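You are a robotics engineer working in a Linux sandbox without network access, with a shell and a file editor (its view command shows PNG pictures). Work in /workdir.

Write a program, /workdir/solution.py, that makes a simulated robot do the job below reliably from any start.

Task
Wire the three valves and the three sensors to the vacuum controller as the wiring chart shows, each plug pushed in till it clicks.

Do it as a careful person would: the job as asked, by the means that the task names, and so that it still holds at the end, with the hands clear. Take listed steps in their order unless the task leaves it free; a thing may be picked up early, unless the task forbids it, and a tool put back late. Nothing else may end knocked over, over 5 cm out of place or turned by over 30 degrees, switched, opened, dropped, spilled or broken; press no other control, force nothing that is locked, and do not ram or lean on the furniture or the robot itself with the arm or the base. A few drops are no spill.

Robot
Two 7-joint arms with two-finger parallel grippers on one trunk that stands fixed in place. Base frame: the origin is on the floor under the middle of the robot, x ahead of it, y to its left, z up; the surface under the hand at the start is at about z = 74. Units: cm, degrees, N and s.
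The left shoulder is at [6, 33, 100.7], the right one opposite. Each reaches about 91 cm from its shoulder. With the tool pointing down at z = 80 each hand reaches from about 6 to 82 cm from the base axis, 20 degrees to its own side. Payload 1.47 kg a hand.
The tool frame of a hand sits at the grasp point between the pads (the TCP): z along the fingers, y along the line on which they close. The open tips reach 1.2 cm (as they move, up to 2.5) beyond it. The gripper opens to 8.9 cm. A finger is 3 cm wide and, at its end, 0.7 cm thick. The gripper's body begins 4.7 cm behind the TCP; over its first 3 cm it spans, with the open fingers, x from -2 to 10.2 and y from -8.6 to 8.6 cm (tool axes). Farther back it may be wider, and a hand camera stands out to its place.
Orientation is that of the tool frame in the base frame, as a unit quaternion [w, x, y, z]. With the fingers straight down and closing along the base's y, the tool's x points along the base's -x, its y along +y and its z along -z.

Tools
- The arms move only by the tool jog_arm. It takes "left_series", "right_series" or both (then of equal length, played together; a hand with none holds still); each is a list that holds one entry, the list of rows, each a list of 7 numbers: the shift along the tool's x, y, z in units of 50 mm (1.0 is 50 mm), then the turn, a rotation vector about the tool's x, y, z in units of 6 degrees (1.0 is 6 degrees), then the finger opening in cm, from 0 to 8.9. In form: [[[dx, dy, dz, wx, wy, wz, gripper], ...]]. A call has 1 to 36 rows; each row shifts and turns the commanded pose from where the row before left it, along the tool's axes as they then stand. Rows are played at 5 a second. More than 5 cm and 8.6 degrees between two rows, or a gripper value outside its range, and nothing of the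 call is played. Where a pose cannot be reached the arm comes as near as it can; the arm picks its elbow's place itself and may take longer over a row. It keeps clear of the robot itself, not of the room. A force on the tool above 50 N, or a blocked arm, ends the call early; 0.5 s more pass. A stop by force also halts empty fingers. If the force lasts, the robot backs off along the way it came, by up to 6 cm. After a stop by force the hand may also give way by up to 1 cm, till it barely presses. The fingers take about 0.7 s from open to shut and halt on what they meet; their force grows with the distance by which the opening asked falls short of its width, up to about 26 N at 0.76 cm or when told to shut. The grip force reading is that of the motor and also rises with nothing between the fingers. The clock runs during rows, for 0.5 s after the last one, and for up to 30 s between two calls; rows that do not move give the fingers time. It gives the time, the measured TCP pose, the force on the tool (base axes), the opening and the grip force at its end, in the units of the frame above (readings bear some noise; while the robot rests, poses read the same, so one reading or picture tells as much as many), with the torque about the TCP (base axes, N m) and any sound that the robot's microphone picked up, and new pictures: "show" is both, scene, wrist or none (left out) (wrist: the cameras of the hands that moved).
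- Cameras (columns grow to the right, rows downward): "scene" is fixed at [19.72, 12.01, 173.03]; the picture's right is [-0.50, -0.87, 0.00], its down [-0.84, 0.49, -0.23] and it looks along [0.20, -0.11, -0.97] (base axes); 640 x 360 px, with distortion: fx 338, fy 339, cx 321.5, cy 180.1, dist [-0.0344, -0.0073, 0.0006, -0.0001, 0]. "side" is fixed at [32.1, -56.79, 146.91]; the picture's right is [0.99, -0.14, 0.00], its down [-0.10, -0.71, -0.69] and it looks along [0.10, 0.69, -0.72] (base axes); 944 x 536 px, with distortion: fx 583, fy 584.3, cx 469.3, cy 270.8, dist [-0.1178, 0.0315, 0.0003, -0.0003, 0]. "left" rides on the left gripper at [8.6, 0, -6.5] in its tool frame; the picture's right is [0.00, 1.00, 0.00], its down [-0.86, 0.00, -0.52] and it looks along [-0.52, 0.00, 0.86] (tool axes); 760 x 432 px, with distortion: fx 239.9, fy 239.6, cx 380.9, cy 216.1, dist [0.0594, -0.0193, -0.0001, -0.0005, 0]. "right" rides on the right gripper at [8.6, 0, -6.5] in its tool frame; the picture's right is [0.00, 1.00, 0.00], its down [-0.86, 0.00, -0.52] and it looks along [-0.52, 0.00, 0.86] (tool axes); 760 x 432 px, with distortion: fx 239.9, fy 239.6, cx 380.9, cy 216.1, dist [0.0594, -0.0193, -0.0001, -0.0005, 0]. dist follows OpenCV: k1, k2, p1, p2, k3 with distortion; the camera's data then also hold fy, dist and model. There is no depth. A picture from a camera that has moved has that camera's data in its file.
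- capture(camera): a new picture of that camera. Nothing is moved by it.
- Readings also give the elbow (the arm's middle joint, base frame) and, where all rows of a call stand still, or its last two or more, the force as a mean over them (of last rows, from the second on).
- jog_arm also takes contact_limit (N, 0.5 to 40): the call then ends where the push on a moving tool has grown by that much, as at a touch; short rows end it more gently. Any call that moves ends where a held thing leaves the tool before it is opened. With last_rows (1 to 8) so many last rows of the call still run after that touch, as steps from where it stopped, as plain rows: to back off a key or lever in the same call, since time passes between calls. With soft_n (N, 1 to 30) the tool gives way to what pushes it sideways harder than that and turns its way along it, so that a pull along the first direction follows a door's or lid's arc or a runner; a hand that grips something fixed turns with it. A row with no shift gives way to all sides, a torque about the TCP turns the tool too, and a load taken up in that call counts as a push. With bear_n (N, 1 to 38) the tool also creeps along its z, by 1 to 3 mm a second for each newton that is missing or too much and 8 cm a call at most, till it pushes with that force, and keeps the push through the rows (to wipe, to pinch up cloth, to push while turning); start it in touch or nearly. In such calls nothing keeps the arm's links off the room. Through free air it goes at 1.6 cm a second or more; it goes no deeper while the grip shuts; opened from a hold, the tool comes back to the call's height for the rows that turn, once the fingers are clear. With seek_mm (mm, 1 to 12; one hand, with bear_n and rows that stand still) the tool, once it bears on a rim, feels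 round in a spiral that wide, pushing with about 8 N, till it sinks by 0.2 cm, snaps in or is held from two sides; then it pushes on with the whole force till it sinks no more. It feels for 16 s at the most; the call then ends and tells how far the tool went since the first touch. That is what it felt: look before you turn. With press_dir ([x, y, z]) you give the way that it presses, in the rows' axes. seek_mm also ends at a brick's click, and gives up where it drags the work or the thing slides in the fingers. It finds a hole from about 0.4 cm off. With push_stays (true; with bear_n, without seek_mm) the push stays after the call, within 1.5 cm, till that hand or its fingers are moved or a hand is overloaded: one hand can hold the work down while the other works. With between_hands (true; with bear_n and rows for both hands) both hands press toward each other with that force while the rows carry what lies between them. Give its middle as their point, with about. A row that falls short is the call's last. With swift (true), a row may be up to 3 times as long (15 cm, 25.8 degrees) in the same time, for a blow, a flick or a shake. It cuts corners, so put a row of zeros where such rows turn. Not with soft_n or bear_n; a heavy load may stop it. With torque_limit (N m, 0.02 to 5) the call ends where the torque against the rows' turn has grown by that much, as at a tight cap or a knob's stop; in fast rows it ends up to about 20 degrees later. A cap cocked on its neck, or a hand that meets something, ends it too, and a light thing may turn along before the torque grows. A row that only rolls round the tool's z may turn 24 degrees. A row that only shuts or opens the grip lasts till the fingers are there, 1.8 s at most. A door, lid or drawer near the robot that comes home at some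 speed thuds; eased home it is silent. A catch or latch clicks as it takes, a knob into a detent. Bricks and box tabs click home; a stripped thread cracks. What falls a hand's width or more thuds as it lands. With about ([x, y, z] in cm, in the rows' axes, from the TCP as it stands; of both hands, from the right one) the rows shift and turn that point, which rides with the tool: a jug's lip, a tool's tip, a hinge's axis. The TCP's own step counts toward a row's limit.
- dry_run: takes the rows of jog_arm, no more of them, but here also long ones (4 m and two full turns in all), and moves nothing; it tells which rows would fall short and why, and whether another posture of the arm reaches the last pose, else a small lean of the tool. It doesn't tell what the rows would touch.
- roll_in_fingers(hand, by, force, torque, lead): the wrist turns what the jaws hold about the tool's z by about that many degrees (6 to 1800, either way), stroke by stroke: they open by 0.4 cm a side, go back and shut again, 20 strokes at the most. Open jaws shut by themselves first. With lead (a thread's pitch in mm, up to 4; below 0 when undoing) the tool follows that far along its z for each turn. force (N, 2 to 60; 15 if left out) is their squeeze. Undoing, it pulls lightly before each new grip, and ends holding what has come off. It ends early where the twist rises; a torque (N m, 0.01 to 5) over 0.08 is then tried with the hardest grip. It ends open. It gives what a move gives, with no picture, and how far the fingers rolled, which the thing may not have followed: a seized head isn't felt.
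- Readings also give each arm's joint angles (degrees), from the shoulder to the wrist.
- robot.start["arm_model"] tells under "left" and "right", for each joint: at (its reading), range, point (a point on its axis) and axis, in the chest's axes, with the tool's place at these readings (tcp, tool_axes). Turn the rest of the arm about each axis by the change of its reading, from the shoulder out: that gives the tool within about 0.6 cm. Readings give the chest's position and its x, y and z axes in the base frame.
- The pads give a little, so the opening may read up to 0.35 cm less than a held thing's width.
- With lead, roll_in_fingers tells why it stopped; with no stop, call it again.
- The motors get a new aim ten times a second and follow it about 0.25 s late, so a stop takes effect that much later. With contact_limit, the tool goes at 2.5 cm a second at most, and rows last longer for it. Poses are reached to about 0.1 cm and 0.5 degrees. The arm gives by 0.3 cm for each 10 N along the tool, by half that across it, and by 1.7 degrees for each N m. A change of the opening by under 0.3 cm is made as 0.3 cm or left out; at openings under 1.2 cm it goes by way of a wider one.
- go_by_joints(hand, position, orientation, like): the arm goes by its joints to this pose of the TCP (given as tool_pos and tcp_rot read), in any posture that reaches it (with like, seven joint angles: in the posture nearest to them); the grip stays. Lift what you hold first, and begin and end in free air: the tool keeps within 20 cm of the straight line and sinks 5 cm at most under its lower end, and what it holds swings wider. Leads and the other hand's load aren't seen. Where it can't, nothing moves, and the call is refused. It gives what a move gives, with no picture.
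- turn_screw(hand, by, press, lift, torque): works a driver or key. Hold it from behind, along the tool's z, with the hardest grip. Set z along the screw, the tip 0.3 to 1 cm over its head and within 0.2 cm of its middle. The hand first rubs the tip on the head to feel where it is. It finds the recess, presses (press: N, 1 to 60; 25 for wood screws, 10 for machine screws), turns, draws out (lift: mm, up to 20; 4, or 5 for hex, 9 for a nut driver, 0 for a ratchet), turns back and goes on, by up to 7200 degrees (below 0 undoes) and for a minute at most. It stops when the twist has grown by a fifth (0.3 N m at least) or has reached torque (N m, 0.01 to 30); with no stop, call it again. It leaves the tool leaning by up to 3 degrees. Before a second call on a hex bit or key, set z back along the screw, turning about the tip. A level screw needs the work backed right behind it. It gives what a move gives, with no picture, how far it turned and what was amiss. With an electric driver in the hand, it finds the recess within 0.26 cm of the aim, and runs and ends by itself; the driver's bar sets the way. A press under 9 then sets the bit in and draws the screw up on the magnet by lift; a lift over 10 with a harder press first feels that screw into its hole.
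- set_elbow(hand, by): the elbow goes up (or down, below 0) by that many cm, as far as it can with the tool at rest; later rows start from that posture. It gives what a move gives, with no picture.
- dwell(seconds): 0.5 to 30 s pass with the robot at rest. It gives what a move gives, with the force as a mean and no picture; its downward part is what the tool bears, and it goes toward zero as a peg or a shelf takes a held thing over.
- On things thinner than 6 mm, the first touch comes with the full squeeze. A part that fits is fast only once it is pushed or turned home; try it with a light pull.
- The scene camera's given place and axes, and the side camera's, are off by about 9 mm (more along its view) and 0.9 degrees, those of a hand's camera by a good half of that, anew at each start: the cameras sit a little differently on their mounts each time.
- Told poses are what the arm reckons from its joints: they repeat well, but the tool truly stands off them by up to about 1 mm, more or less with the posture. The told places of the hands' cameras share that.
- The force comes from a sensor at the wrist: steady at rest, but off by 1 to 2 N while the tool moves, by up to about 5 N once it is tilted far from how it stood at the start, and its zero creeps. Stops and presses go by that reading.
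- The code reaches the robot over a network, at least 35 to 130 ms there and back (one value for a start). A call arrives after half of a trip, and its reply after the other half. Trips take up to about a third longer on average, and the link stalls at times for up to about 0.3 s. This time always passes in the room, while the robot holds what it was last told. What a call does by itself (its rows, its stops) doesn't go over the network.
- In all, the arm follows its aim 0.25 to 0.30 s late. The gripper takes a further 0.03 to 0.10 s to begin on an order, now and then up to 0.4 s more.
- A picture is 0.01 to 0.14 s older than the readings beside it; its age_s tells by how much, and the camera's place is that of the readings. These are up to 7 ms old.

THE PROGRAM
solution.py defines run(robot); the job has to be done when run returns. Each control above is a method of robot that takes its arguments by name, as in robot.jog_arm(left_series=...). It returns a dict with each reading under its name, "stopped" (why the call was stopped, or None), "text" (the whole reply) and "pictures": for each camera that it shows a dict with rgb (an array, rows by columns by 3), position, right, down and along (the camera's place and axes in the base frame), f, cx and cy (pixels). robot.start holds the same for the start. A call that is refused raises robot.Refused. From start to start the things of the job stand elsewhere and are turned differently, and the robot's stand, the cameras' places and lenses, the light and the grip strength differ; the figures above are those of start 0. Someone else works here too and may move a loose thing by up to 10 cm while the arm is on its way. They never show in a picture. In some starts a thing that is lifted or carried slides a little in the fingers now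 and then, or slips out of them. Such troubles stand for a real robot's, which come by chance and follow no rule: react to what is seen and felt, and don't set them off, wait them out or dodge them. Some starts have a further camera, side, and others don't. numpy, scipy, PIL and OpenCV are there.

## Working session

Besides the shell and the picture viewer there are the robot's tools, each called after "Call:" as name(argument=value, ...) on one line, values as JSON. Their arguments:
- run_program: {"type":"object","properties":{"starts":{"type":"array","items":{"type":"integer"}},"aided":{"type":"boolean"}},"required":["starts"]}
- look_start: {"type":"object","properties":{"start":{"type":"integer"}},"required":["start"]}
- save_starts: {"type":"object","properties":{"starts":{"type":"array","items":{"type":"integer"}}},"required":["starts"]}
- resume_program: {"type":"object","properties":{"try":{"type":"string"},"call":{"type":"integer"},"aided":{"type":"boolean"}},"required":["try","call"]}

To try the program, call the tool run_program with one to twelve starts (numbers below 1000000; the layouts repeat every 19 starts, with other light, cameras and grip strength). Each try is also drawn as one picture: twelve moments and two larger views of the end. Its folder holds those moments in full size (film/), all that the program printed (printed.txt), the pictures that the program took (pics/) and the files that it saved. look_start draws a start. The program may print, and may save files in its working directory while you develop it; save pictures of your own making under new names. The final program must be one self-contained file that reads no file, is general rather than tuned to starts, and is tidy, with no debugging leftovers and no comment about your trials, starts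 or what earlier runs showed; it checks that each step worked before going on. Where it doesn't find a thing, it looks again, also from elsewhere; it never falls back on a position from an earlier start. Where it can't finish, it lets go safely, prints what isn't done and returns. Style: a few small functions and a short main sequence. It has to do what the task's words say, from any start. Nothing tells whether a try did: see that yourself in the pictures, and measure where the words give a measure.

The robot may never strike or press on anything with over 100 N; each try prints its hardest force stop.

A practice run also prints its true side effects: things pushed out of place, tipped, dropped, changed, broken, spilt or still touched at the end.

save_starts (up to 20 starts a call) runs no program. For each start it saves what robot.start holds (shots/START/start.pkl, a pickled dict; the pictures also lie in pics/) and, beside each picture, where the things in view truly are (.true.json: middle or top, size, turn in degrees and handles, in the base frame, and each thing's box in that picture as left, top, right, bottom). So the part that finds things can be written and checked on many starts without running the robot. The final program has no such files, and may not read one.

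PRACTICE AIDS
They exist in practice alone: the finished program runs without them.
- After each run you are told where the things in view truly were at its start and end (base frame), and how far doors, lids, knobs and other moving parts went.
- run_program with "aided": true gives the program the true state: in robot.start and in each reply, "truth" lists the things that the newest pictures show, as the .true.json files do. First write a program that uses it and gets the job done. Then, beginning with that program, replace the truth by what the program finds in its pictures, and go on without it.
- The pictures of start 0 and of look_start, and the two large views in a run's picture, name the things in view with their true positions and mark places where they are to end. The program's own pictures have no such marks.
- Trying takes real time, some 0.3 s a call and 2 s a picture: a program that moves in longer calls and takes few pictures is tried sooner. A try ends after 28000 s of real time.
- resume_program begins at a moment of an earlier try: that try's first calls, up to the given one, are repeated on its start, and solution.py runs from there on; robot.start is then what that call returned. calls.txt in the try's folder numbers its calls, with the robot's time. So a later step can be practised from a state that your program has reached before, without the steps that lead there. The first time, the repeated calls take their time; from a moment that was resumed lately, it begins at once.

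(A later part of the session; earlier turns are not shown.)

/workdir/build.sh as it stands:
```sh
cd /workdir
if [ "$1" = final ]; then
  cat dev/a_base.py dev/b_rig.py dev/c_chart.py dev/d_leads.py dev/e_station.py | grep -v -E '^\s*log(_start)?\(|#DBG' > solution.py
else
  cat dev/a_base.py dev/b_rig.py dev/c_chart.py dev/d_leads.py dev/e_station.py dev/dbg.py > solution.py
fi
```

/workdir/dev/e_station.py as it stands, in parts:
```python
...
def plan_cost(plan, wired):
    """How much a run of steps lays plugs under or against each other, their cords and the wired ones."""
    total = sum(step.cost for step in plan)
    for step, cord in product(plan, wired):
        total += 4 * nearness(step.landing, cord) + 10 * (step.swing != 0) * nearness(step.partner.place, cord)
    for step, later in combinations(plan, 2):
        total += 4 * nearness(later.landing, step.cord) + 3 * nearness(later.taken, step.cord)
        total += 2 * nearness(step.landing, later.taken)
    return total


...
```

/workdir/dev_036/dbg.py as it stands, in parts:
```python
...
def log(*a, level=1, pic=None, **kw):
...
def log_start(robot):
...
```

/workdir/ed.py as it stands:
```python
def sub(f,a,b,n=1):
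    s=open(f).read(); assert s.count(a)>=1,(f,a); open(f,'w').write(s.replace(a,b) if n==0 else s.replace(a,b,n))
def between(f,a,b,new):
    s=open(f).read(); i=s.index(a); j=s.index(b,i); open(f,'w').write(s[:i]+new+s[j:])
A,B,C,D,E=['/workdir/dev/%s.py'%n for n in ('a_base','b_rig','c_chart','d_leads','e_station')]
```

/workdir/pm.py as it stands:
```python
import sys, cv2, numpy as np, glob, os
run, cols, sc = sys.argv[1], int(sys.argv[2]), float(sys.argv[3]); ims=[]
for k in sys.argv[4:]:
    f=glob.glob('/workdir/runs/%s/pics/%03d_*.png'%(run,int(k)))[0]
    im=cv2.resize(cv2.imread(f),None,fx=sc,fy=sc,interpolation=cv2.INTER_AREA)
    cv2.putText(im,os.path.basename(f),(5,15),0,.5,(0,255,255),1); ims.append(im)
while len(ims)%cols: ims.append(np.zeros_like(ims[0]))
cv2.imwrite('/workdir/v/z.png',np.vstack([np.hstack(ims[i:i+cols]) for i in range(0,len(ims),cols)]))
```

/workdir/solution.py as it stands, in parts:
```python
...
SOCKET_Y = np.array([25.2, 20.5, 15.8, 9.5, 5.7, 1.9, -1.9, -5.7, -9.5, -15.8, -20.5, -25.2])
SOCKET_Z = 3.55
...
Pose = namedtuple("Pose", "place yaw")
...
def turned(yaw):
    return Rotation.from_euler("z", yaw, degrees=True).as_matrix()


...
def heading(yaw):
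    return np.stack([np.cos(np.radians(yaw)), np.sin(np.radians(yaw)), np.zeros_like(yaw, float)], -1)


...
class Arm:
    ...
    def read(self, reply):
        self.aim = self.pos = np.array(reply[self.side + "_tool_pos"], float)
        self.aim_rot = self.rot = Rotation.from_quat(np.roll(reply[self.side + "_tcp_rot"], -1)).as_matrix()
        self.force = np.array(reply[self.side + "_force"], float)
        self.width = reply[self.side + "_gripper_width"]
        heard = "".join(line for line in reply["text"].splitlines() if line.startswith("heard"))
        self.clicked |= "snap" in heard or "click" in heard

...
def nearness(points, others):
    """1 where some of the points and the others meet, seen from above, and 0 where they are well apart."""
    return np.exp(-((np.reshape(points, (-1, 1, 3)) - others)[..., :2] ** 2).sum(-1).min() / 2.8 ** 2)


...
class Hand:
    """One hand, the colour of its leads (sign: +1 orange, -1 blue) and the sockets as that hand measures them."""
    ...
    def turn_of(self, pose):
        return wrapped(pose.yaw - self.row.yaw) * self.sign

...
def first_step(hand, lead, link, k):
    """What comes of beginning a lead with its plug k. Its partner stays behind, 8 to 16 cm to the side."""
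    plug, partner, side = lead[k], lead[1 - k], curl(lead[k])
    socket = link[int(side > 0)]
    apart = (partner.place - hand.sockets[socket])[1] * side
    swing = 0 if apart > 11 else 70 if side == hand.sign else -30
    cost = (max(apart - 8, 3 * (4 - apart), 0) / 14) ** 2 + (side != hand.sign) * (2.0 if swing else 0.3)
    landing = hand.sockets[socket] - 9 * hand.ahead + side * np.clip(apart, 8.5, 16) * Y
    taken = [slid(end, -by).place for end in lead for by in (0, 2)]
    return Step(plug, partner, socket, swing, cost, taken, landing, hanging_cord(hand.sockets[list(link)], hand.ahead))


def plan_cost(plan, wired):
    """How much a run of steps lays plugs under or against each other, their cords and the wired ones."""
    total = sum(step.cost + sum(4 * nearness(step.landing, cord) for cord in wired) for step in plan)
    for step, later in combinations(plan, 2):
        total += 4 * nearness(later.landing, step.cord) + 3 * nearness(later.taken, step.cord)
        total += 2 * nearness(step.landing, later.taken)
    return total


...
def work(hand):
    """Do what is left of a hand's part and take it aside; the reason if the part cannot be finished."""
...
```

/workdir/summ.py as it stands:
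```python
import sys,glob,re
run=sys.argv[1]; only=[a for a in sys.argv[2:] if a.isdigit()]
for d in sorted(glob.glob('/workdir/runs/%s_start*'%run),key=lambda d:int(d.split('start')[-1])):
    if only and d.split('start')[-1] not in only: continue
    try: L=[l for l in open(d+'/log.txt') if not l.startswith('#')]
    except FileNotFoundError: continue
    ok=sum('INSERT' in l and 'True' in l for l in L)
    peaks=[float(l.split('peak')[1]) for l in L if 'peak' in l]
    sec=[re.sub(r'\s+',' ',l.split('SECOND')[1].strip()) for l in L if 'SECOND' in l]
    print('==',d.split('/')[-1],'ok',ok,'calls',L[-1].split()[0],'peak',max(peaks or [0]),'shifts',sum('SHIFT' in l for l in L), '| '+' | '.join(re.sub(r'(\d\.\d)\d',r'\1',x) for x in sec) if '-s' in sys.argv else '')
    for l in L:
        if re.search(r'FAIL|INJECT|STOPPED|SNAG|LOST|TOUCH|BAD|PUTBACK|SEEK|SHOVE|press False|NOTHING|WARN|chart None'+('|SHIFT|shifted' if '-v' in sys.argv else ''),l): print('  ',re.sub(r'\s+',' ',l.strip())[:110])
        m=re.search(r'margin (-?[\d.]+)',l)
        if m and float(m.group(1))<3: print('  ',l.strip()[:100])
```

```bash
cd /workdir; cat > /tmp/e.py <<'EOF'
from ed import *
sub(E, '''    total = sum(step.cost for step in plan)
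    for step, cord in product(plan, wired):
        total += 4 * nearness(step.landing, cord) + 10 * (step.swing != 0) * nearness(step.partner.place, cord)
''', '''    total = sum(step.cost + sum(4 * nearness(step.landing, cord) for cord in wired) for step in plan)
''')
sub(E, '''(2.0 if swing else 0.3)
''', '''(2.0 if swing else 0.3)
    cost += max(abs(hand.turn_of(partner) - 35) - 75, 0) / 2  # a partner that points far off would curl the cord
''')
EOF
PYTHONPATH=. python3 /tmp/e.py; python3 t_plan2.py dev_036 dev 033 035
cat > tb2.sh <<'EOF'
# tb2.sh calrun side sign "clicked list": resume harness that takes the calibration from a logged run
cd /workdir; sh build.sh
n=1; [ "$3" = -1 ] && n=2
Q=$(grep ' cal ' runs/$1/log.txt | sed -n ${n}p | sed -E 's/^[^[]*\[([^]]*)\].*/\1/' | xargs | tr ' ' ',')
cat >> solution.py <<E

def run(robot):
    log_start(robot)
    h = Hand(robot, "$2", $3)
    q = np.array([$Q])
    h.arm.mount, h.row, h.bench, h.ahead = q[:6], Pose(q[6:9], q[9]), q[8] - SOCKET_Z, heading(q[9])
    h.sockets = q[6:9] + np.outer(SOCKET_Y, turned(q[9]) @ Y)
    h.links = [(0,4),(1,3),(2,5)] if $3 > 0 else [(7,9),(6,10),(8,11)]
    h.clicked = $4
    log('cal', q)
    print(work(h))
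E
EOF
sh tb2.sh 035_start75 left 1 "[0,2,4,5]"; tail -14 solution.py; sed -n 138,146p runs/035_start75/calls.txt
```

```text
035_start75 016_survey [0, 2, 4, 5] (3, 70, [-17.0, 5.0], [-9.0, 7.0]) -> (1, 0, [-9.0, 7.0], [-17.0, 5.0])
90 plans
        DBG['mount'] = self.mount; DBG['pose'] = self.pos, self.rot
        return look(self)
    Arm.look = look2

def run(robot):
    log_start(robot)
    h = Hand(robot, "left", 1)
    q = np.array([0.17,-0.01,-0.21,-0.74,-0.39,0.11,53.33,6.04,77.6,0.18])
    h.arm.mount, h.row, h.bench, h.ahead = q[:6], Pose(q[6:9], q[9]), q[8] - SOCKET_Z, heading(q[9])
    h.sockets = q[6:9] + np.outer(SOCKET_Y, turned(q[9]) @ Y)
    h.links = [(0,4),(1,3),(2,5)] if 1 > 0 else [(7,9),(6,10),(8,11)]
    h.clicked = [0,2,4,5]
    log('cal', q)
    print(work(h))
138 273.3 s jog_arm
139 274.1 s jog_arm
140 275.6 s jog_arm
141 282.9 s jog_arm
142 284.2 s jog_arm
143 286.8 s jog_arm
144 287.8 s go_by_joints
145 290.3 s jog_arm
146 290.8 s capture
```

Call:
resume_program(try="035_start75", call=144)

```text
start 75: the program ran to its end; ended at 552 s after 125 calls; force stops 0; side effects: none; picture: runs/037_start75/film.png
truly, at the start (base frame, cm): orange lead middle [37.8, 11.5, 74.3]; orange plug middle [47.2, 12.9, 74.6], turned 85.0 degrees; orange plug middle [46.8, 8.3, 74.6], turned 85.0 degrees; orange lead middle [28.4, 19.8, 74.3]; orange plug middle [37.8, 20.9, 74.7], turned 82.0 degrees; orange plug middle [37.3, 16.3, 74.6], turned 82.0 degrees; orange lead middle [34.0, 24.4, 74.4]; orange plug middle [41.3, 30.3, 74.6], turned 115.0 degrees; orange plug middle [43.3, 26.2, 74.6], turned 115.0 degrees; blue lead middle [32.3, 2.1, 74.3]; blue plug middle [41.6, 4.8, 74.6], turned 92.0 degrees; blue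 plug middle [41.8, 0.2, 74.6], turned 93.0 degrees; blue lead middle [31.1, -9.3, 74.3]; blue plug middle [40.7, -7.8, 74.6], turned 86.0 degrees; blue plug middle [40.3, -12.4, 74.6], turned 86.0 degrees; blue lead middle [33.6, -20.5, 74.3]
truly, at the end (base frame, cm): orange lead middle [43.3, 14.8, 75.9]; orange plug middle [51.8, 21.8, 77.6], turned 91.0 degrees; orange plug middle [51.7, 8.0, 77.6], turned 89.0 degrees; orange lead middle [43.4, 19.8, 76.5]; orange plug middle [51.7, 26.5, 77.6], turned 90.0 degrees; orange plug middle [51.6, 15.5, 77.6], turned 91.0 degrees; orange lead middle [44.0, 21.4, 76.3]; orange plug middle [51.6, 31.1, 77.6], turned 93.0 degrees; orange plug middle [51.7, 11.8, 77.6], turned 88.0 degrees; blue lead middle [32.3, 2.1, 74.3]; blue plug middle [41.6, 4.8, 74.7], turned 92.0 degrees; blue plug middle [41.8, 0.2, 74.6], turned 93.0 degrees; blue lead middle [31.1, -9.3, 74.3]; blue plug middle [40.7, -7.8, 74.6], turned 86.0 degrees; blue plug middle [40.3, -12.4, 74.6], turned 86.0 degrees; blue lead middle [33.6, -20.5, 74.3]
None
```

```bash
cd /workdir; grep -v '  p \[' runs/037_start75/log.txt | grep -v -E 'stop:|> stopped|plug score|heard|> every' | cut -c1-170; python3 recs.py 037_start75 3 1.4 crop=200,20,620,300 survey
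```

```text
    0 cal [ 0.17 -0.01 -0.21 -0.74 -0.39  0.11 53.33  6.04 77.6   0.18]
    5 [001_survey] survey 0 (0 2 4 5) [1. 1. 1. 1.] 
    5   plugs 2 2 (([-16.2    4.95] -87) ([-14.88   4.7 ] -91)) 
    5   pairs ((0 1)) [3.56] margin 95.44
#   5 
    5 PLAN ((1 0 [-15.   5.] 5))
    7 [002_hover] hover [-14.9    4.84] -92 crowding [27.33 29.36 26.18] pin 0.00
    7   SHIFT grip [-8.08 -1.85 -0.35] move [-10.57  -8.3 ] spin 80 lift 0.70 cost 0.37
#   8   turn 91.18 91.18 0.42 (6.68 48.89 125.88) [-101.   38.  133.  141.  -29.   70.  -39.] 
   13   pinch [-0.05  0.06 -0.01] [0.  0.1 0. ] 
   14   width 0.35 [-0.1  0.2 -0.1]
   16   shifted [-10.54  -8.31  -0.07] (91.18 171.18) 80.15 0.35 [ 0.9  0.5 -0.2]
   24 [003_survey] survey 1 (0 2 4 5) [0.99 0.99 1.   1.  ] 
   24   plugs 2 2 (([-16.67   4.73] -41) ([-8.92  6.64] -67)) 
   24   pairs ((0 1)) [4.91] margin 94.09
#  24 
   24 PLAN ((1 0 [-9.  7.] 5))
   26 [004_hover] hover [-9.01  6.72] -64 crowding [12.5  11.26 13.58] pin 0.00
   26   SHIFT grip [-10.19  -2.16  -0.35] move [-12.29  -6.08] spin 63 lift 0.70 cost 1.13
#  27   turn -16.37 -16.37 0.58 (11.29 54.30 120.82) [ -87.   52.  124.  139.  -42.   81. -137.] 
   32   pinch [ 0.03 -0.02 -0.07] [-0.1  0.3  0.4] 
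   33   width 0.31 [ 0.1  0.3 -0.2]
   35   shifted [-12.21  -6.08  -0.02] (-16.37 47.47) 63.84 0.31 [0.1 0.5 0. ]
   43 [005_survey] survey 2 (0 2 4 5) [0.98 1.   1.   1.  ] 
   43   plugs 2 2 (([-17.53  11.03] -4) ([-17.64   5.77] 34)) 
   43   pairs ((0 1)) [4.66] margin 94.34
#  43 
   43 PLAN ((3 70 [-18.   6.] 18))
   45 [006_hover] hover [-17.63   5.73] 35 crowding [0.  0.3 0.3] pin 2.21
#  46   turn 34.99 34.99 0.46 (13.80 48.10 125.10) [-78.  40. 125. 137. -34.  72. -78.] 
   51   pinch [ 0.02 -0.08 -0.04] [-0.3  0.5  0.8] 
   52   width 1.29 [-0.1  0.3 -0.2]
   56   carried [ 0.02 -0.01  0.02] [-0.1  0.2  0. ] 1.29 [ -45.   41.   71.  126.  -52.   52. -122.] (24.10 44.20 121.59)  
   57 [007_hand] inhand -0.92 2.16 3.08 1.29
   67   press True [-0.23  0.06  0.03] [-14.6  -0.7  -1.9] peak 15.50
   68 INSERT 3 True time 433.60
   75 [008_survey] survey 0 (0 2 3 4 5) [0.97 1.   1.   1.   1.  ] 
   75   plugs 1 1 (([-10.46  20.46] 25)) 
   75   pairs ((0 1)) [3.1] margin 95.90
#  75 
   75 SECOND 3 [-10.  20.] 25
   77 [009_hover] hover [-10.39  20.52] 28 crowding [5.35 3.9  7.28] pin 34.45
   77   SHIFT grip [-4.92  0.14 -0.35] move [-3.84  0.03] spin 25 lift 0.70 cost 0.28
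#  78   turn 35.00 35.00 0.12 (7.70 53.61 122.09) [-97.  49. 125. 140. -39.  78. -95.] 
   83   pinch [-0.03 -0.   -0.06] [0.  0.1 0.5] 
   84   width 0.27 [-0.1  0.   0. ]
   86   shifted [-3.89  0.06 -0.04] (35.00 60.00) 25.08 0.27 [-0.1  0.1  0.2]
   94 [010_survey] survey 1 (0 2 3 4 5) [0.98 0.99 1.   1.   1.  ] 
   94   plugs 1 1 (([-16.    22.65] 61)) 
   94   pairs ((0 1)) [2.65] margin 96.35
#  94 
   94 SECOND 3 [-16.  23.] 61
   96 [011_hover] hover [-15.98  22.79] 60 crowding [0.  0.3 0.3] pin 0.00
#  97   turn 60.12 60.12 0.60 (2.29 52.69 122.70) [-112.   49.  132.  144.  -35.   77.  -78.] 
  102   pinch [ 0.03 -0.07 -0.02] [-0.4 -0.2  0.5] 
  103   width 1.25 [-0.2  0.   0.1]
  106   carried [ 0.02 -0.06 -0.03] [-0.2  0.   0.1] 1.25 [ -67.   45.   78.  132.  -58.   54. -131.] (19.11 50.70 120.70)  
  107 [012_hand] inhand -0.76 2.52 3.28 1.25
  114   press True [-0.12  0.07  0.06] [-9.4  1.4 -0.4] peak 7.30
  115 INSERT 1 True time 530.10
  122 [013_survey] survey 0 (0 1 2 3 4 5) [0.98 1.   1.   1.   0.99 1.  ] 
```

View /workdir/v/z.png

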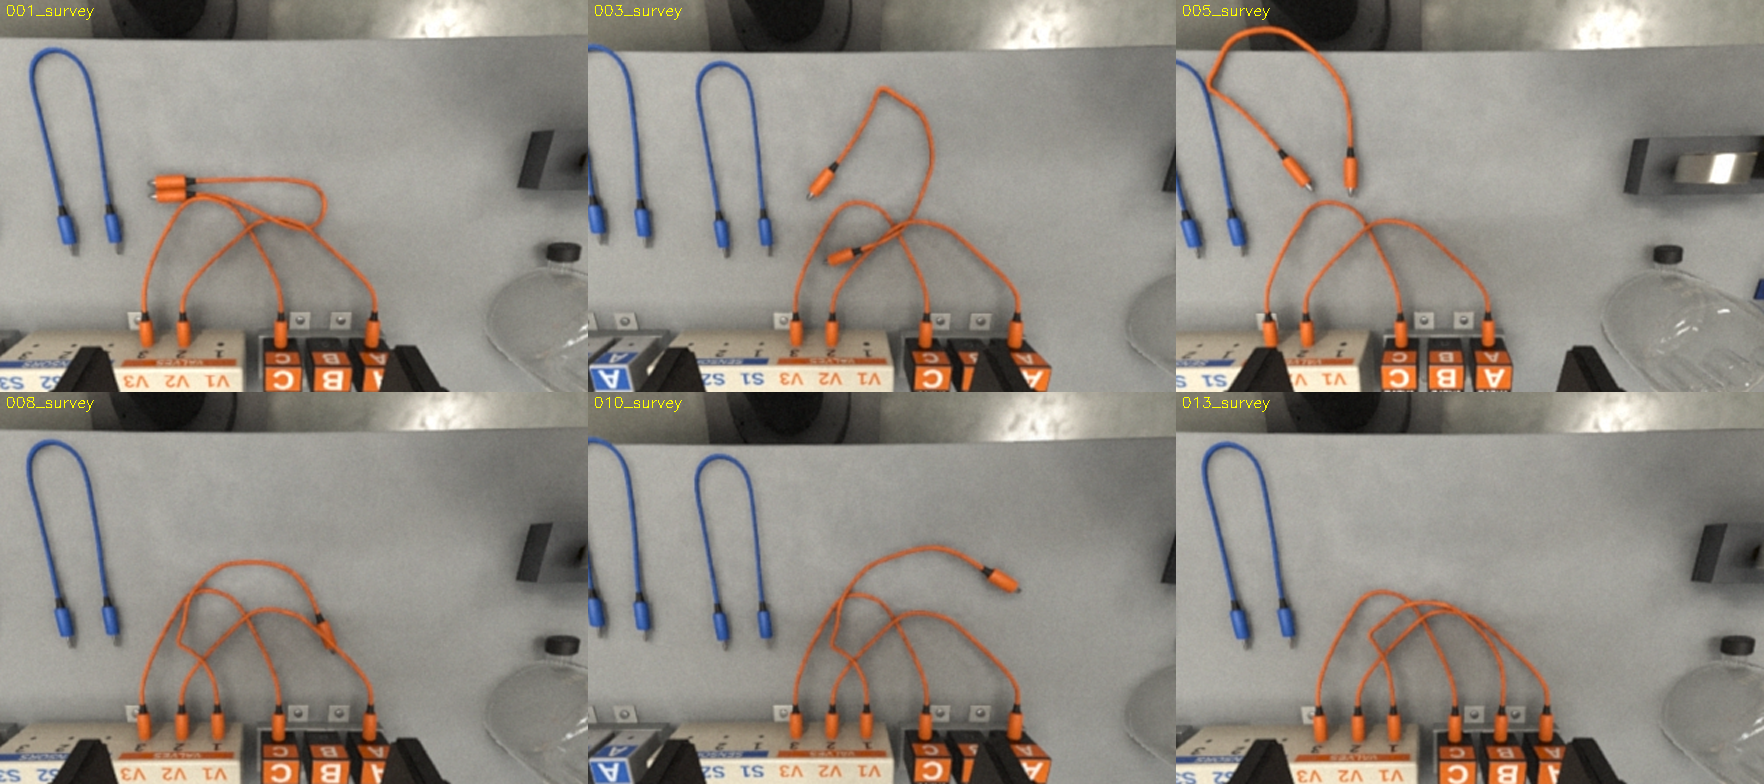

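```bash
cd /workdir; sed -i "s/SNAG|LOST/SNAG|EASED|LOST/" summ.py; sh build.sh; python3 -c "import ast;ast.parse(open('solution.py').read())"
```

```text
(no output)
```

Call:
run_program(starts=[86,94,95,96,98,99,105,107,113,110])

```text
start 86: the program ran to its end; ended at 1182 s after 608 calls; force stops 0; side effects: none; picture: runs/038_start86/film.png
truly, at the start (base frame, cm): orange lead middle [39.8, 20.1, 74.3]; orange plug middle [48.9, 17.3, 74.6], turned 60.0 degrees; orange plug middle [46.5, 13.5, 74.6], turned 60.0 degrees; orange lead middle [39.7, 27.0, 74.3]; orange plug middle [49.1, 26.9, 74.6], turned 76.0 degrees; orange plug middle [48.0, 22.4, 74.6], turned 71.0 degrees; orange lead middle [41.9, 33.9, 74.3]; orange plug middle [51.2, 35.4, 74.6], turned 85.0 degrees; orange plug middle [50.8, 30.8, 74.6], turned 85.0 degrees; blue lead middle [40.1, 5.3, 74.3]; blue plug middle [49.2, 8.8, 74.6], turned 97.0 degrees; blue plug middle [49.8, 4.2, 74.6], turned 97.0 degrees; blue lead middle [36.0, -4.3, 74.3]; blue plug middle [44.8, -0.2, 74.6], turned 102.0 degrees; blue plug middle [45.8, -4.7, 74.6], turned 102.0 degrees; blue lead middle [40.2, -13.7, 74.3]
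truly, at the end (base frame, cm): orange lead middle [49.2, 27.1, 76.6]; orange plug middle [56.6, 36.2, 77.6], turned 90.0 degrees; orange plug middle [56.7, 16.7, 77.6], turned 89.0 degrees; orange lead middle [48.2, 19.5, 76.5]; orange plug middle [56.7, 26.8, 77.6], turned 90.0 degrees; orange plug middle [56.8, 12.9, 77.6], turned 90.0 degrees; orange lead middle [47.9, 25.8, 75.9]; orange plug middle [56.7, 31.5, 77.6], turned 91.0 degrees; orange plug middle [56.6, 20.5, 77.5], turned 89.0 degrees; blue lead middle [49.0, -0.1, 76.3]; blue plug middle [57.0, 9.1, 77.6], turned 90.0 degrees; blue plug middle [57.0, -9.5, 77.6], turned 90.0 degrees; blue lead middle [47.9, 0.2, 76.0]; blue plug middle [56.9, 5.3, 77.6], turned 90.0 degrees; blue plug middle [57.0, -4.8, 77.6], turned 90.0 degrees; blue lead middle [48.4, -6.3, 76.4]
The valves are wired
The sensors are wired

start 94: the program ran to its end; ended at 2132 s after 1053 calls; force stops 0; side effects: none; picture: runs/038_start94/film.png
truly, at the start (base frame, cm): orange lead middle [37.8, 11.5, 74.3]; orange plug middle [47.2, 12.9, 74.6], turned 85.0 degrees; orange plug middle [46.8, 8.3, 74.6], turned 85.0 degrees; orange lead middle [28.4, 19.8, 74.3]; orange plug middle [37.8, 20.9, 74.7], turned 82.0 degrees; orange plug middle [37.3, 16.3, 74.6], turned 82.0 degrees; orange lead middle [34.0, 24.4, 74.4]; orange plug middle [41.3, 30.3, 74.6], turned 115.0 degrees; orange plug middle [43.3, 26.2, 74.6], turned 115.0 degrees; blue lead middle [32.3, 2.1, 74.3]; blue plug middle [41.6, 4.8, 74.6], turned 92.0 degrees; blue plug middle [41.8, 0.2, 74.6], turned 93.0 degrees; blue lead middle [31.1, -9.3, 74.3]; blue plug middle [40.7, -7.8, 74.6], turned 86.0 degrees; blue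 plug middle [40.3, -12.4, 74.6], turned 86.0 degrees; blue lead middle [33.6, -20.5, 74.3]
truly, at the end (base frame, cm): orange lead middle [43.6, 16.2, 76.1]; orange plug middle [51.7, 21.9, 77.6], turned 88.0 degrees; orange plug middle [51.7, 7.9, 77.5], turned 90.0 degrees; orange lead middle [47.5, 24.8, 76.9]; orange plug middle [51.8, 26.5, 77.6], turned 90.0 degrees; orange plug middle [51.7, 15.6, 77.6], turned 88.0 degrees; orange lead middle [44.2, 21.1, 76.0]; orange plug middle [51.7, 31.1, 77.6], turned 93.0 degrees; orange plug middle [51.7, 11.8, 77.6], turned 88.0 degrees; blue lead middle [43.9, -5.1, 76.3]; blue plug middle [51.9, 4.1, 77.6], turned 91.0 degrees; blue plug middle [52.0, -14.5, 77.6], turned 90.0 degrees; blue lead middle [43.0, -4.8, 76.0]; blue plug middle [52.0, 0.3, 77.6], turned 90.0 degrees; blue plug middle [52.0, -9.8, 77.6], turned 90.0 degrees; blue lead middle [43.4, -11.3, 76.4]
The valves are wired
The sensors are wired

start 95: the program ran to its end; ended at 1011 s after 543 calls; force stops 0; side effects: none; picture: runs/038_start95/film.png
truly, at the start (base frame, cm): orange lead middle [31.5, 13.6, 74.5]; orange plug middle [40.6, 11.0, 74.6], turned 64.0 degrees; orange plug middle [38.6, 7.6, 74.6], turned 63.0 degrees; orange lead middle [33.6, 18.9, 74.3]; orange plug middle [42.6, 21.6, 74.6], turned 96.0 degrees; orange plug middle [42.8, 18.0, 74.6], turned 98.0 degrees; orange lead middle [31.5, 34.5, 74.3]; orange plug middle [40.9, 33.7, 74.6], turned 71.0 degrees; orange plug middle [39.4, 29.4, 74.6], turned 71.0 degrees; blue lead middle [38.6, -0.2, 74.3]; blue plug middle [48.1, 2.0, 74.6], turned 89.0 degrees; blue plug middle [48.0, -2.6, 74.6], turned 89.0 degrees; blue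 lead middle [30.3, -5.9, 74.3]; blue plug middle [40.0, -6.5, 74.6], turned 73.0 degrees; blue plug middle [38.7, -10.9, 74.6], turned 73.0 degrees; blue lead middle [37.0, -22.0, 74.3]
truly, at the end (base frame, cm): orange lead middle [43.2, 14.8, 76.2]; orange plug middle [51.7, 21.8, 77.6], turned 91.0 degrees; orange plug middle [51.8, 7.9, 77.6], turned 90.0 degrees; orange lead middle [43.0, 20.8, 75.9]; orange plug middle [51.8, 26.5, 77.5], turned 90.0 degrees; orange plug middle [51.8, 15.5, 77.6], turned 90.0 degrees; orange lead middle [44.1, 21.4, 76.8]; orange plug middle [51.7, 31.2, 77.7], turned 91.0 degrees; orange plug middle [51.8, 11.7, 77.6], turned 90.0 degrees; blue lead middle [44.3, -4.2, 76.8]; blue plug middle [52.0, 4.1, 77.6], turned 90.0 degrees; blue plug middle [51.9, -14.5, 77.6], turned 89.0 degrees; blue lead middle [43.2, -3.2, 76.0]; blue plug middle [51.9, 0.3, 77.6], turned 90.0 degrees; blue plug middle [52.0, -9.8, 77.6], turned 90.0 degrees; blue lead middle [43.4, -11.4, 76.5]
The valves are wired
The sensors are wired

start 96: the program ran to its end; ended at 1077 s after 533 calls; force stops 0; side effects: none; picture: runs/038_start96/film.png
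truly, at the start (base frame, cm): orange lead middle [37.7, 4.5, 74.3]; orange plug middle [47.0, 6.3, 74.6], turned 87.0 degrees; orange plug middle [46.8, 1.7, 74.6], turned 87.0 degrees; orange lead middle [44.5, 18.8, 74.3]; orange plug middle [53.2, 15.0, 74.6], turned 53.0 degrees; orange plug middle [50.4, 11.4, 74.6], turned 53.0 degrees; orange lead middle [41.9, 27.8, 74.3]; orange plug middle [51.0, 30.5, 74.6], turned 93.0 degrees; orange plug middle [51.2, 25.9, 74.6], turned 93.0 degrees; blue lead middle [44.3, -1.4, 74.3]; blue plug middle [54.1, -1.5, 74.6], turned 72.0 degrees; blue plug middle [52.7, -5.8, 74.6], turned 72.0 degrees; blue lead middle [39.3, -11.5, 74.3]; blue plug middle [49.0, -11.1, 74.6], turned 79.0 degrees; blue plug middle [48.0, -15.6, 74.6], turned 79.0 degrees; blue lead middle [29.5, -19.7, 74.2]
truly, at the end (base frame, cm): orange lead middle [48.4, 10.5, 76.1]; orange plug middle [56.7, 16.8, 77.6], turned 90.0 degrees; orange plug middle [56.8, 2.9, 77.6], turned 90.0 degrees; orange lead middle [48.0, 15.9, 75.9]; orange plug middle [56.7, 21.5, 77.6], turned 90.0 degrees; orange plug middle [56.7, 10.5, 77.6], turned 90.0 degrees; orange lead middle [49.1, 16.4, 76.8]; orange plug middle [56.7, 26.2, 77.7], turned 91.0 degrees; orange plug middle [56.8, 6.8, 77.6], turned 89.0 degrees; blue lead middle [48.8, -10.3, 76.5]; blue plug middle [56.9, -0.9, 77.6], turned 91.0 degrees; blue plug middle [56.9, -19.5, 77.6], turned 90.0 degrees; blue lead middle [47.9, -9.7, 75.9]; blue plug middle [57.0, -4.7, 77.6], turned 90.0 degrees; blue plug middle [56.9, -14.8, 77.6], turned 90.0 degrees; blue lead middle [48.4, -16.3, 76.4]
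The valves are wired
The sensors are wired

start 98: the program ran to its end; ended at 1037 s after 554 calls; force stops 0; side effects: none; picture: runs/038_start98/film.png
truly, at the start (base frame, cm): orange lead middle [38.0, 3.6, 74.3]; orange plug middle [47.2, 6.1, 74.6], turned 91.0 degrees; orange plug middle [47.3, 1.5, 74.6], turned 91.0 degrees; orange lead middle [42.3, 12.2, 74.3]; orange plug middle [50.0, 17.7, 74.6], turned 112.0 degrees; orange plug middle [51.7, 13.4, 74.6], turned 112.0 degrees; orange lead middle [43.4, 29.7, 74.3]; orange plug middle [52.6, 27.5, 74.6], turned 62.0 degrees; orange plug middle [50.5, 23.4, 74.6], turned 62.0 degrees; blue lead middle [40.5, -6.7, 74.3]; blue plug middle [49.2, -2.3, 74.6], turned 103.0 degrees; blue plug middle [50.3, -6.8, 74.6], turned 103.0 degrees; blue lead middle [38.3, -14.0, 74.3]; blue plug middle [47.6, -11.4, 74.6], turned 92.0 degrees; blue plug middle [47.8, -16.0, 74.6], turned 92.0 degrees; blue lead middle [42.5, -28.3, 74.3]
truly, at the end (base frame, cm): orange lead middle [48.1, 10.1, 76.5]; orange plug middle [56.8, 16.8, 77.6], turned 90.0 degrees; orange plug middle [56.6, 2.9, 77.5], turned 90.0 degrees; orange lead middle [50.0, 17.3, 76.6]; orange plug middle [56.8, 26.2, 77.6], turned 90.0 degrees; orange plug middle [56.7, 6.7, 77.6], turned 90.0 degrees; orange lead middle [47.9, 15.4, 76.2]; orange plug middle [56.7, 21.5, 77.6], turned 92.0 degrees; orange plug middle [56.7, 10.6, 77.6], turned 89.0 degrees; blue lead middle [49.0, -10.1, 76.3]; blue plug middle [56.9, -0.9, 77.6], turned 91.0 degrees; blue plug middle [57.0, -19.5, 77.6], turned 90.0 degrees; blue lead middle [47.9, -9.8, 76.0]; blue plug middle [56.9, -4.7, 77.6], turned 90.0 degrees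; blue plug middle [57.0, -14.8, 77.6], turned 90.0 degrees; blue lead middle [48.4, -16.3, 76.4]
The valves are wired
The sensors are wired

start 99: the program ran to its end; ended at 883 s after 468 calls; force stops 0; side effects: none; picture: runs/038_start99/film.png
truly, at the start (base frame, cm): orange lead middle [27.5, -8.3, 74.3]; orange plug middle [35.2, -2.9, 74.6], turned 111.0 degrees; orange plug middle [36.9, -7.2, 74.6], turned 111.0 degrees; orange lead middle [30.7, 3.6, 74.3]; orange plug middle [39.0, 8.3, 74.6], turned 106.0 degrees; orange plug middle [40.2, 3.9, 74.6], turned 106.0 degrees; orange lead middle [30.7, 23.2, 74.3]; orange plug middle [39.7, 20.3, 74.6], turned 58.0 degrees; orange plug middle [37.3, 16.4, 74.6], turned 58.0 degrees; blue lead middle [25.5, -11.9, 74.5]; blue plug middle [35.2, -11.5, 74.7], turned 83.0 degrees; blue plug middle [34.5, -15.4, 74.6], turned 81.0 degrees; blue lead middle [23.4, -23.5, 74.4]; blue plug middle [32.4, -22.1, 74.6], turned -76.0 degrees; blue plug middle [32.1, -26.6, 74.7], turned -116.0 degrees; blue lead middle [33.1, -35.0, 74.3]
truly, at the end (base frame, cm): orange lead middle [38.4, 0.0, 77.3]; orange plug middle [46.8, 6.8, 77.6], turned 90.0 degrees; orange plug middle [46.8, -7.1, 77.7], turned 89.0 degrees; orange lead middle [37.9, 6.0, 75.9]; orange plug middle [46.8, 11.5, 77.6], turned 90.0 degrees; orange plug middle [46.6, 0.5, 77.5], turned 90.0 degrees; orange lead middle [39.1, 6.5, 76.8]; orange plug middle [46.8, 16.2, 77.6], turned 90.0 degrees; orange plug middle [46.7, -3.2, 77.6], turned 89.0 degrees; blue lead middle [39.2, -20.4, 75.8]; blue plug middle [46.9, -10.9, 77.6], turned 91.0 degrees; blue plug middle [47.0, -29.5, 77.6], turned 90.0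 degrees; blue lead middle [37.9, -19.8, 76.4]; blue plug middle [46.9, -24.8, 77.6], turned -90.0 degrees; blue plug middle [47.0, -14.7, 77.6], turned -90.0 degrees; blue lead middle [38.3, -26.3, 76.7]
The valves are wired
The sensors are wired

start 105: the program ran to its end; ended at 1101 s after 561 calls; force stops 0; side effects: none; picture: runs/038_start105/film.png
truly, at the start (base frame, cm): orange lead middle [39.8, 20.1, 74.3]; orange plug middle [48.9, 17.3, 74.6], turned 60.0 degrees; orange plug middle [46.5, 13.5, 74.6], turned 60.0 degrees; orange lead middle [39.7, 27.1, 74.3]; orange plug middle [49.1, 26.9, 74.6], turned 76.0 degrees; orange plug middle [48.0, 22.4, 74.6], turned 71.0 degrees; orange lead middle [41.9, 33.9, 74.3]; orange plug middle [51.2, 35.4, 74.6], turned 85.0 degrees; orange plug middle [50.8, 30.8, 74.6], turned 85.0 degrees; blue lead middle [40.1, 5.3, 74.3]; blue plug middle [49.2, 8.8, 74.6], turned 97.0 degrees; blue plug middle [49.8, 4.2, 74.6], turned 97.0 degrees; blue lead middle [36.1, -4.3, 74.3]; blue plug middle [44.8, -0.2, 74.6], turned 102.0 degrees; blue plug middle [45.8, -4.7, 74.6], turned 102.0 degrees; blue lead middle [40.2, -13.7, 74.3]
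truly, at the end (base frame, cm): orange lead middle [49.4, 27.3, 76.6]; orange plug middle [56.8, 36.2, 77.6], turned 91.0 degrees; orange plug middle [56.7, 16.8, 77.6], turned 89.0 degrees; orange lead middle [48.1, 19.7, 76.3]; orange plug middle [56.7, 26.8, 77.6], turned 90.0 degrees; orange plug middle [56.7, 12.9, 77.6], turned 90.0 degrees; orange lead middle [48.0, 25.8, 75.9]; orange plug middle [56.7, 31.5, 77.6], turned 92.0 degrees; orange plug middle [56.8, 20.5, 77.6], turned 89.0 degrees; blue lead middle [49.0, -0.1, 76.3]; blue plug middle [56.9, 9.1, 77.6], turned 91.0 degrees; blue plug middle [57.0, -9.5, 77.6], turned 90.0 degrees; blue lead middle [47.9, 0.3, 76.0]; blue plug middle [57.0, 5.3, 77.6], turned 90.0 degrees; blue plug middle [57.0, -4.8, 77.6], turned 90.0 degrees; blue lead middle [48.4, -6.3, 76.4]
The valves are wired
The sensors are wired

start 107: the program ran to its end; ended at 1002 s after 531 calls; force stops 0; side effects: none; picture: runs/038_start107/film.png
truly, at the start (base frame, cm): orange lead middle [34.6, 7.6, 74.3]; orange plug middle [43.8, 10.1, 74.6], turned 91.0 degrees; orange plug middle [43.8, 5.5, 74.6], turned 91.0 degrees; orange lead middle [30.4, 19.3, 74.3]; orange plug middle [39.4, 16.6, 74.6], turned 59.0 degrees; orange plug middle [37.2, 12.5, 74.6], turned 60.0 degrees; orange lead middle [30.2, 18.6, 74.9]; orange plug middle [35.2, 26.3, 74.6], turned -29.0 degrees; orange plug middle [38.5, 21.5, 74.6], turned -76.0 degrees; blue lead middle [33.6, -7.6, 74.5]; blue plug middle [41.4, -1.9, 74.7], turned 113.0 degrees; blue plug middle [43.1, -5.8, 74.7], turned 111.0 degrees; blue lead middle [35.0, -11.1, 74.3]; blue plug middle [44.8, -11.7, 74.6], turned 72.0 degrees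; blue plug middle [43.1, -16.1, 74.6], turned 76.0 degrees; blue lead middle [28.4, -25.7, 74.3]
truly, at the end (base frame, cm): orange lead middle [44.2, 16.4, 76.0]; orange plug middle [51.7, 26.2, 77.6], turned 90.0 degrees; orange plug middle [51.8, 6.7, 77.6], turned 89.0 degrees; orange lead middle [43.3, 9.8, 75.9]; orange plug middle [51.8, 16.8, 77.5], turned 90.0 degrees; orange plug middle [51.7, 2.9, 77.5], turned 90.0 degrees; orange lead middle [42.9, 16.0, 76.5]; orange plug middle [51.7, 10.5, 77.6], turned -90.0 degrees; orange plug middle [51.7, 21.5, 77.6], turned -91.0 degrees; blue lead middle [44.0, -10.6, 76.8]; blue plug middle [52.0, -19.5, 77.6], turned -90.0 degrees; blue plug middle [52.0, -0.9, 77.6], turned -90.0 degrees; blue lead middle [42.9, -9.7, 76.0]; blue plug middle [52.0, -4.7, 77.6], turned 90.0 degrees; blue plug middle [52.0, -14.8, 77.6], turned 90.0 degrees; blue lead middle [43.4, -16.3, 76.5]
The valves are wired
The sensors are wired

start 113: the program ran to its end; ended at 1099 s after 562 calls; force stops 0; side effects: none; picture: runs/038_start113/film.png
truly, at the start (base frame, cm): orange lead middle [37.8, 11.5, 74.3]; orange plug middle [47.2, 12.9, 74.6], turned 85.0 degrees; orange plug middle [46.8, 8.3, 74.6], turned 85.0 degrees; orange lead middle [28.4, 19.8, 74.3]; orange plug middle [37.8, 20.9, 74.7], turned 82.0 degrees; orange plug middle [37.3, 16.3, 74.6], turned 82.0 degrees; orange lead middle [34.0, 24.4, 74.4]; orange plug middle [41.3, 30.3, 74.6], turned 115.0 degrees; orange plug middle [43.3, 26.2, 74.6], turned 115.0 degrees; blue lead middle [32.3, 2.1, 74.3]; blue plug middle [41.6, 4.8, 74.6], turned 92.0 degrees; blue plug middle [41.8, 0.2, 74.6], turned 93.0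 degrees; blue lead middle [31.1, -9.3, 74.3]; blue plug middle [40.7, -7.8, 74.6], turned 86.0 degrees; blue plug middle [40.3, -12.4, 74.6], turned 86.0 degrees; blue lead middle [33.6, -20.5, 74.3]
truly, at the end (base frame, cm): orange lead middle [43.3, 14.9, 75.9]; orange plug middle [51.7, 21.8, 77.6], turned 91.0 degrees; orange plug middle [51.8, 8.0, 77.5], turned 88.0 degrees; orange lead middle [43.2, 20.1, 76.2]; orange plug middle [51.7, 26.5, 77.5], turned 89.0 degrees; orange plug middle [51.7, 15.5, 77.6], turned 90.0 degrees; orange lead middle [44.1, 21.4, 76.1]; orange plug middle [51.7, 31.1, 77.6], turned 93.0 degrees; orange plug middle [51.7, 11.8, 77.5], turned 88.0 degrees; blue lead middle [43.9, -5.2, 76.3]; blue plug middle [51.8, 4.1, 77.6], turned 91.0 degrees; blue plug middle [52.0, -14.5, 77.6], turned 90.0 degrees; blue lead middle [42.9, -4.7, 76.0]; blue plug middle [52.0, 0.3, 77.6], turned 90.0 degrees; blue plug middle [52.0, -9.8, 77.6], turned 90.0 degrees; blue lead middle [43.3, -11.3, 76.3]
The valves are wired
The sensors are wired

start 110: the program ran to its end; ended at 983 s after 508 calls; force stops 0; side effects: none; picture: runs/038_start110/film.png
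truly, at the start (base frame, cm): orange lead middle [48.4, -3.8, 74.3]; orange plug middle [57.4, -0.7, 74.6], turned 95.0 degrees; orange plug middle [57.8, -5.3, 74.6], turned 95.0 degrees; orange lead middle [38.8, 5.8, 74.3]; orange plug middle [48.2, 5.0, 74.6], turned 71.0 degrees; orange plug middle [46.8, 0.7, 74.6], turned 71.0 degrees; orange lead middle [47.7, 8.5, 74.3]; orange plug middle [56.5, 10.4, 74.6], turned 97.0 degrees; orange plug middle [57.1, 5.8, 74.6], turned 97.0 degrees; blue lead middle [46.0, -14.0, 74.3]; blue plug middle [55.2, -10.9, 74.6], turned 95.0 degrees; blue plug middle [55.6, -15.5, 74.6], turned 95.0 degrees; blue lead middle [42.6, -20.2, 74.3]; blue plug middle [52.3, -19.1, 74.6], turned 83.0 degrees; blue plug middle [51.7, -23.7, 74.6], turned 83.0 degrees; blue lead middle [38.9, -33.1, 74.3]
truly, at the end (base frame, cm): orange lead middle [54.1, 6.4, 76.5]; orange plug middle [61.7, 16.2, 77.6], turned 90.0 degrees; orange plug middle [61.8, -3.3, 77.6], turned 89.0 degrees; orange lead middle [53.2, -0.1, 76.6]; orange plug middle [61.8, 6.8, 77.6], turned 90.0 degrees; orange plug middle [61.8, -7.1, 77.6], turned 89.0 degrees; orange lead middle [53.1, 6.8, 75.9]; orange plug middle [61.7, 11.5, 77.6], turned 90.0 degrees; orange plug middle [61.8, 0.5, 77.6], turned 90.0 degrees; blue lead middle [53.9, -20.1, 76.5]; blue plug middle [62.0, -10.9, 77.6], turned 90.0 degrees; blue plug middle [61.9, -29.5, 77.6], turned 89.0 degrees; blue lead middle [52.9, -19.7, 76.0]; blue plug middle [61.9, -14.7, 77.6], turned 90.0 degrees; blue plug middle [62.0, -24.8, 77.6], turned 90.0 degrees; blue lead middle [53.4, -26.3, 76.5]
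The valves are wired
The sensors are wired
```

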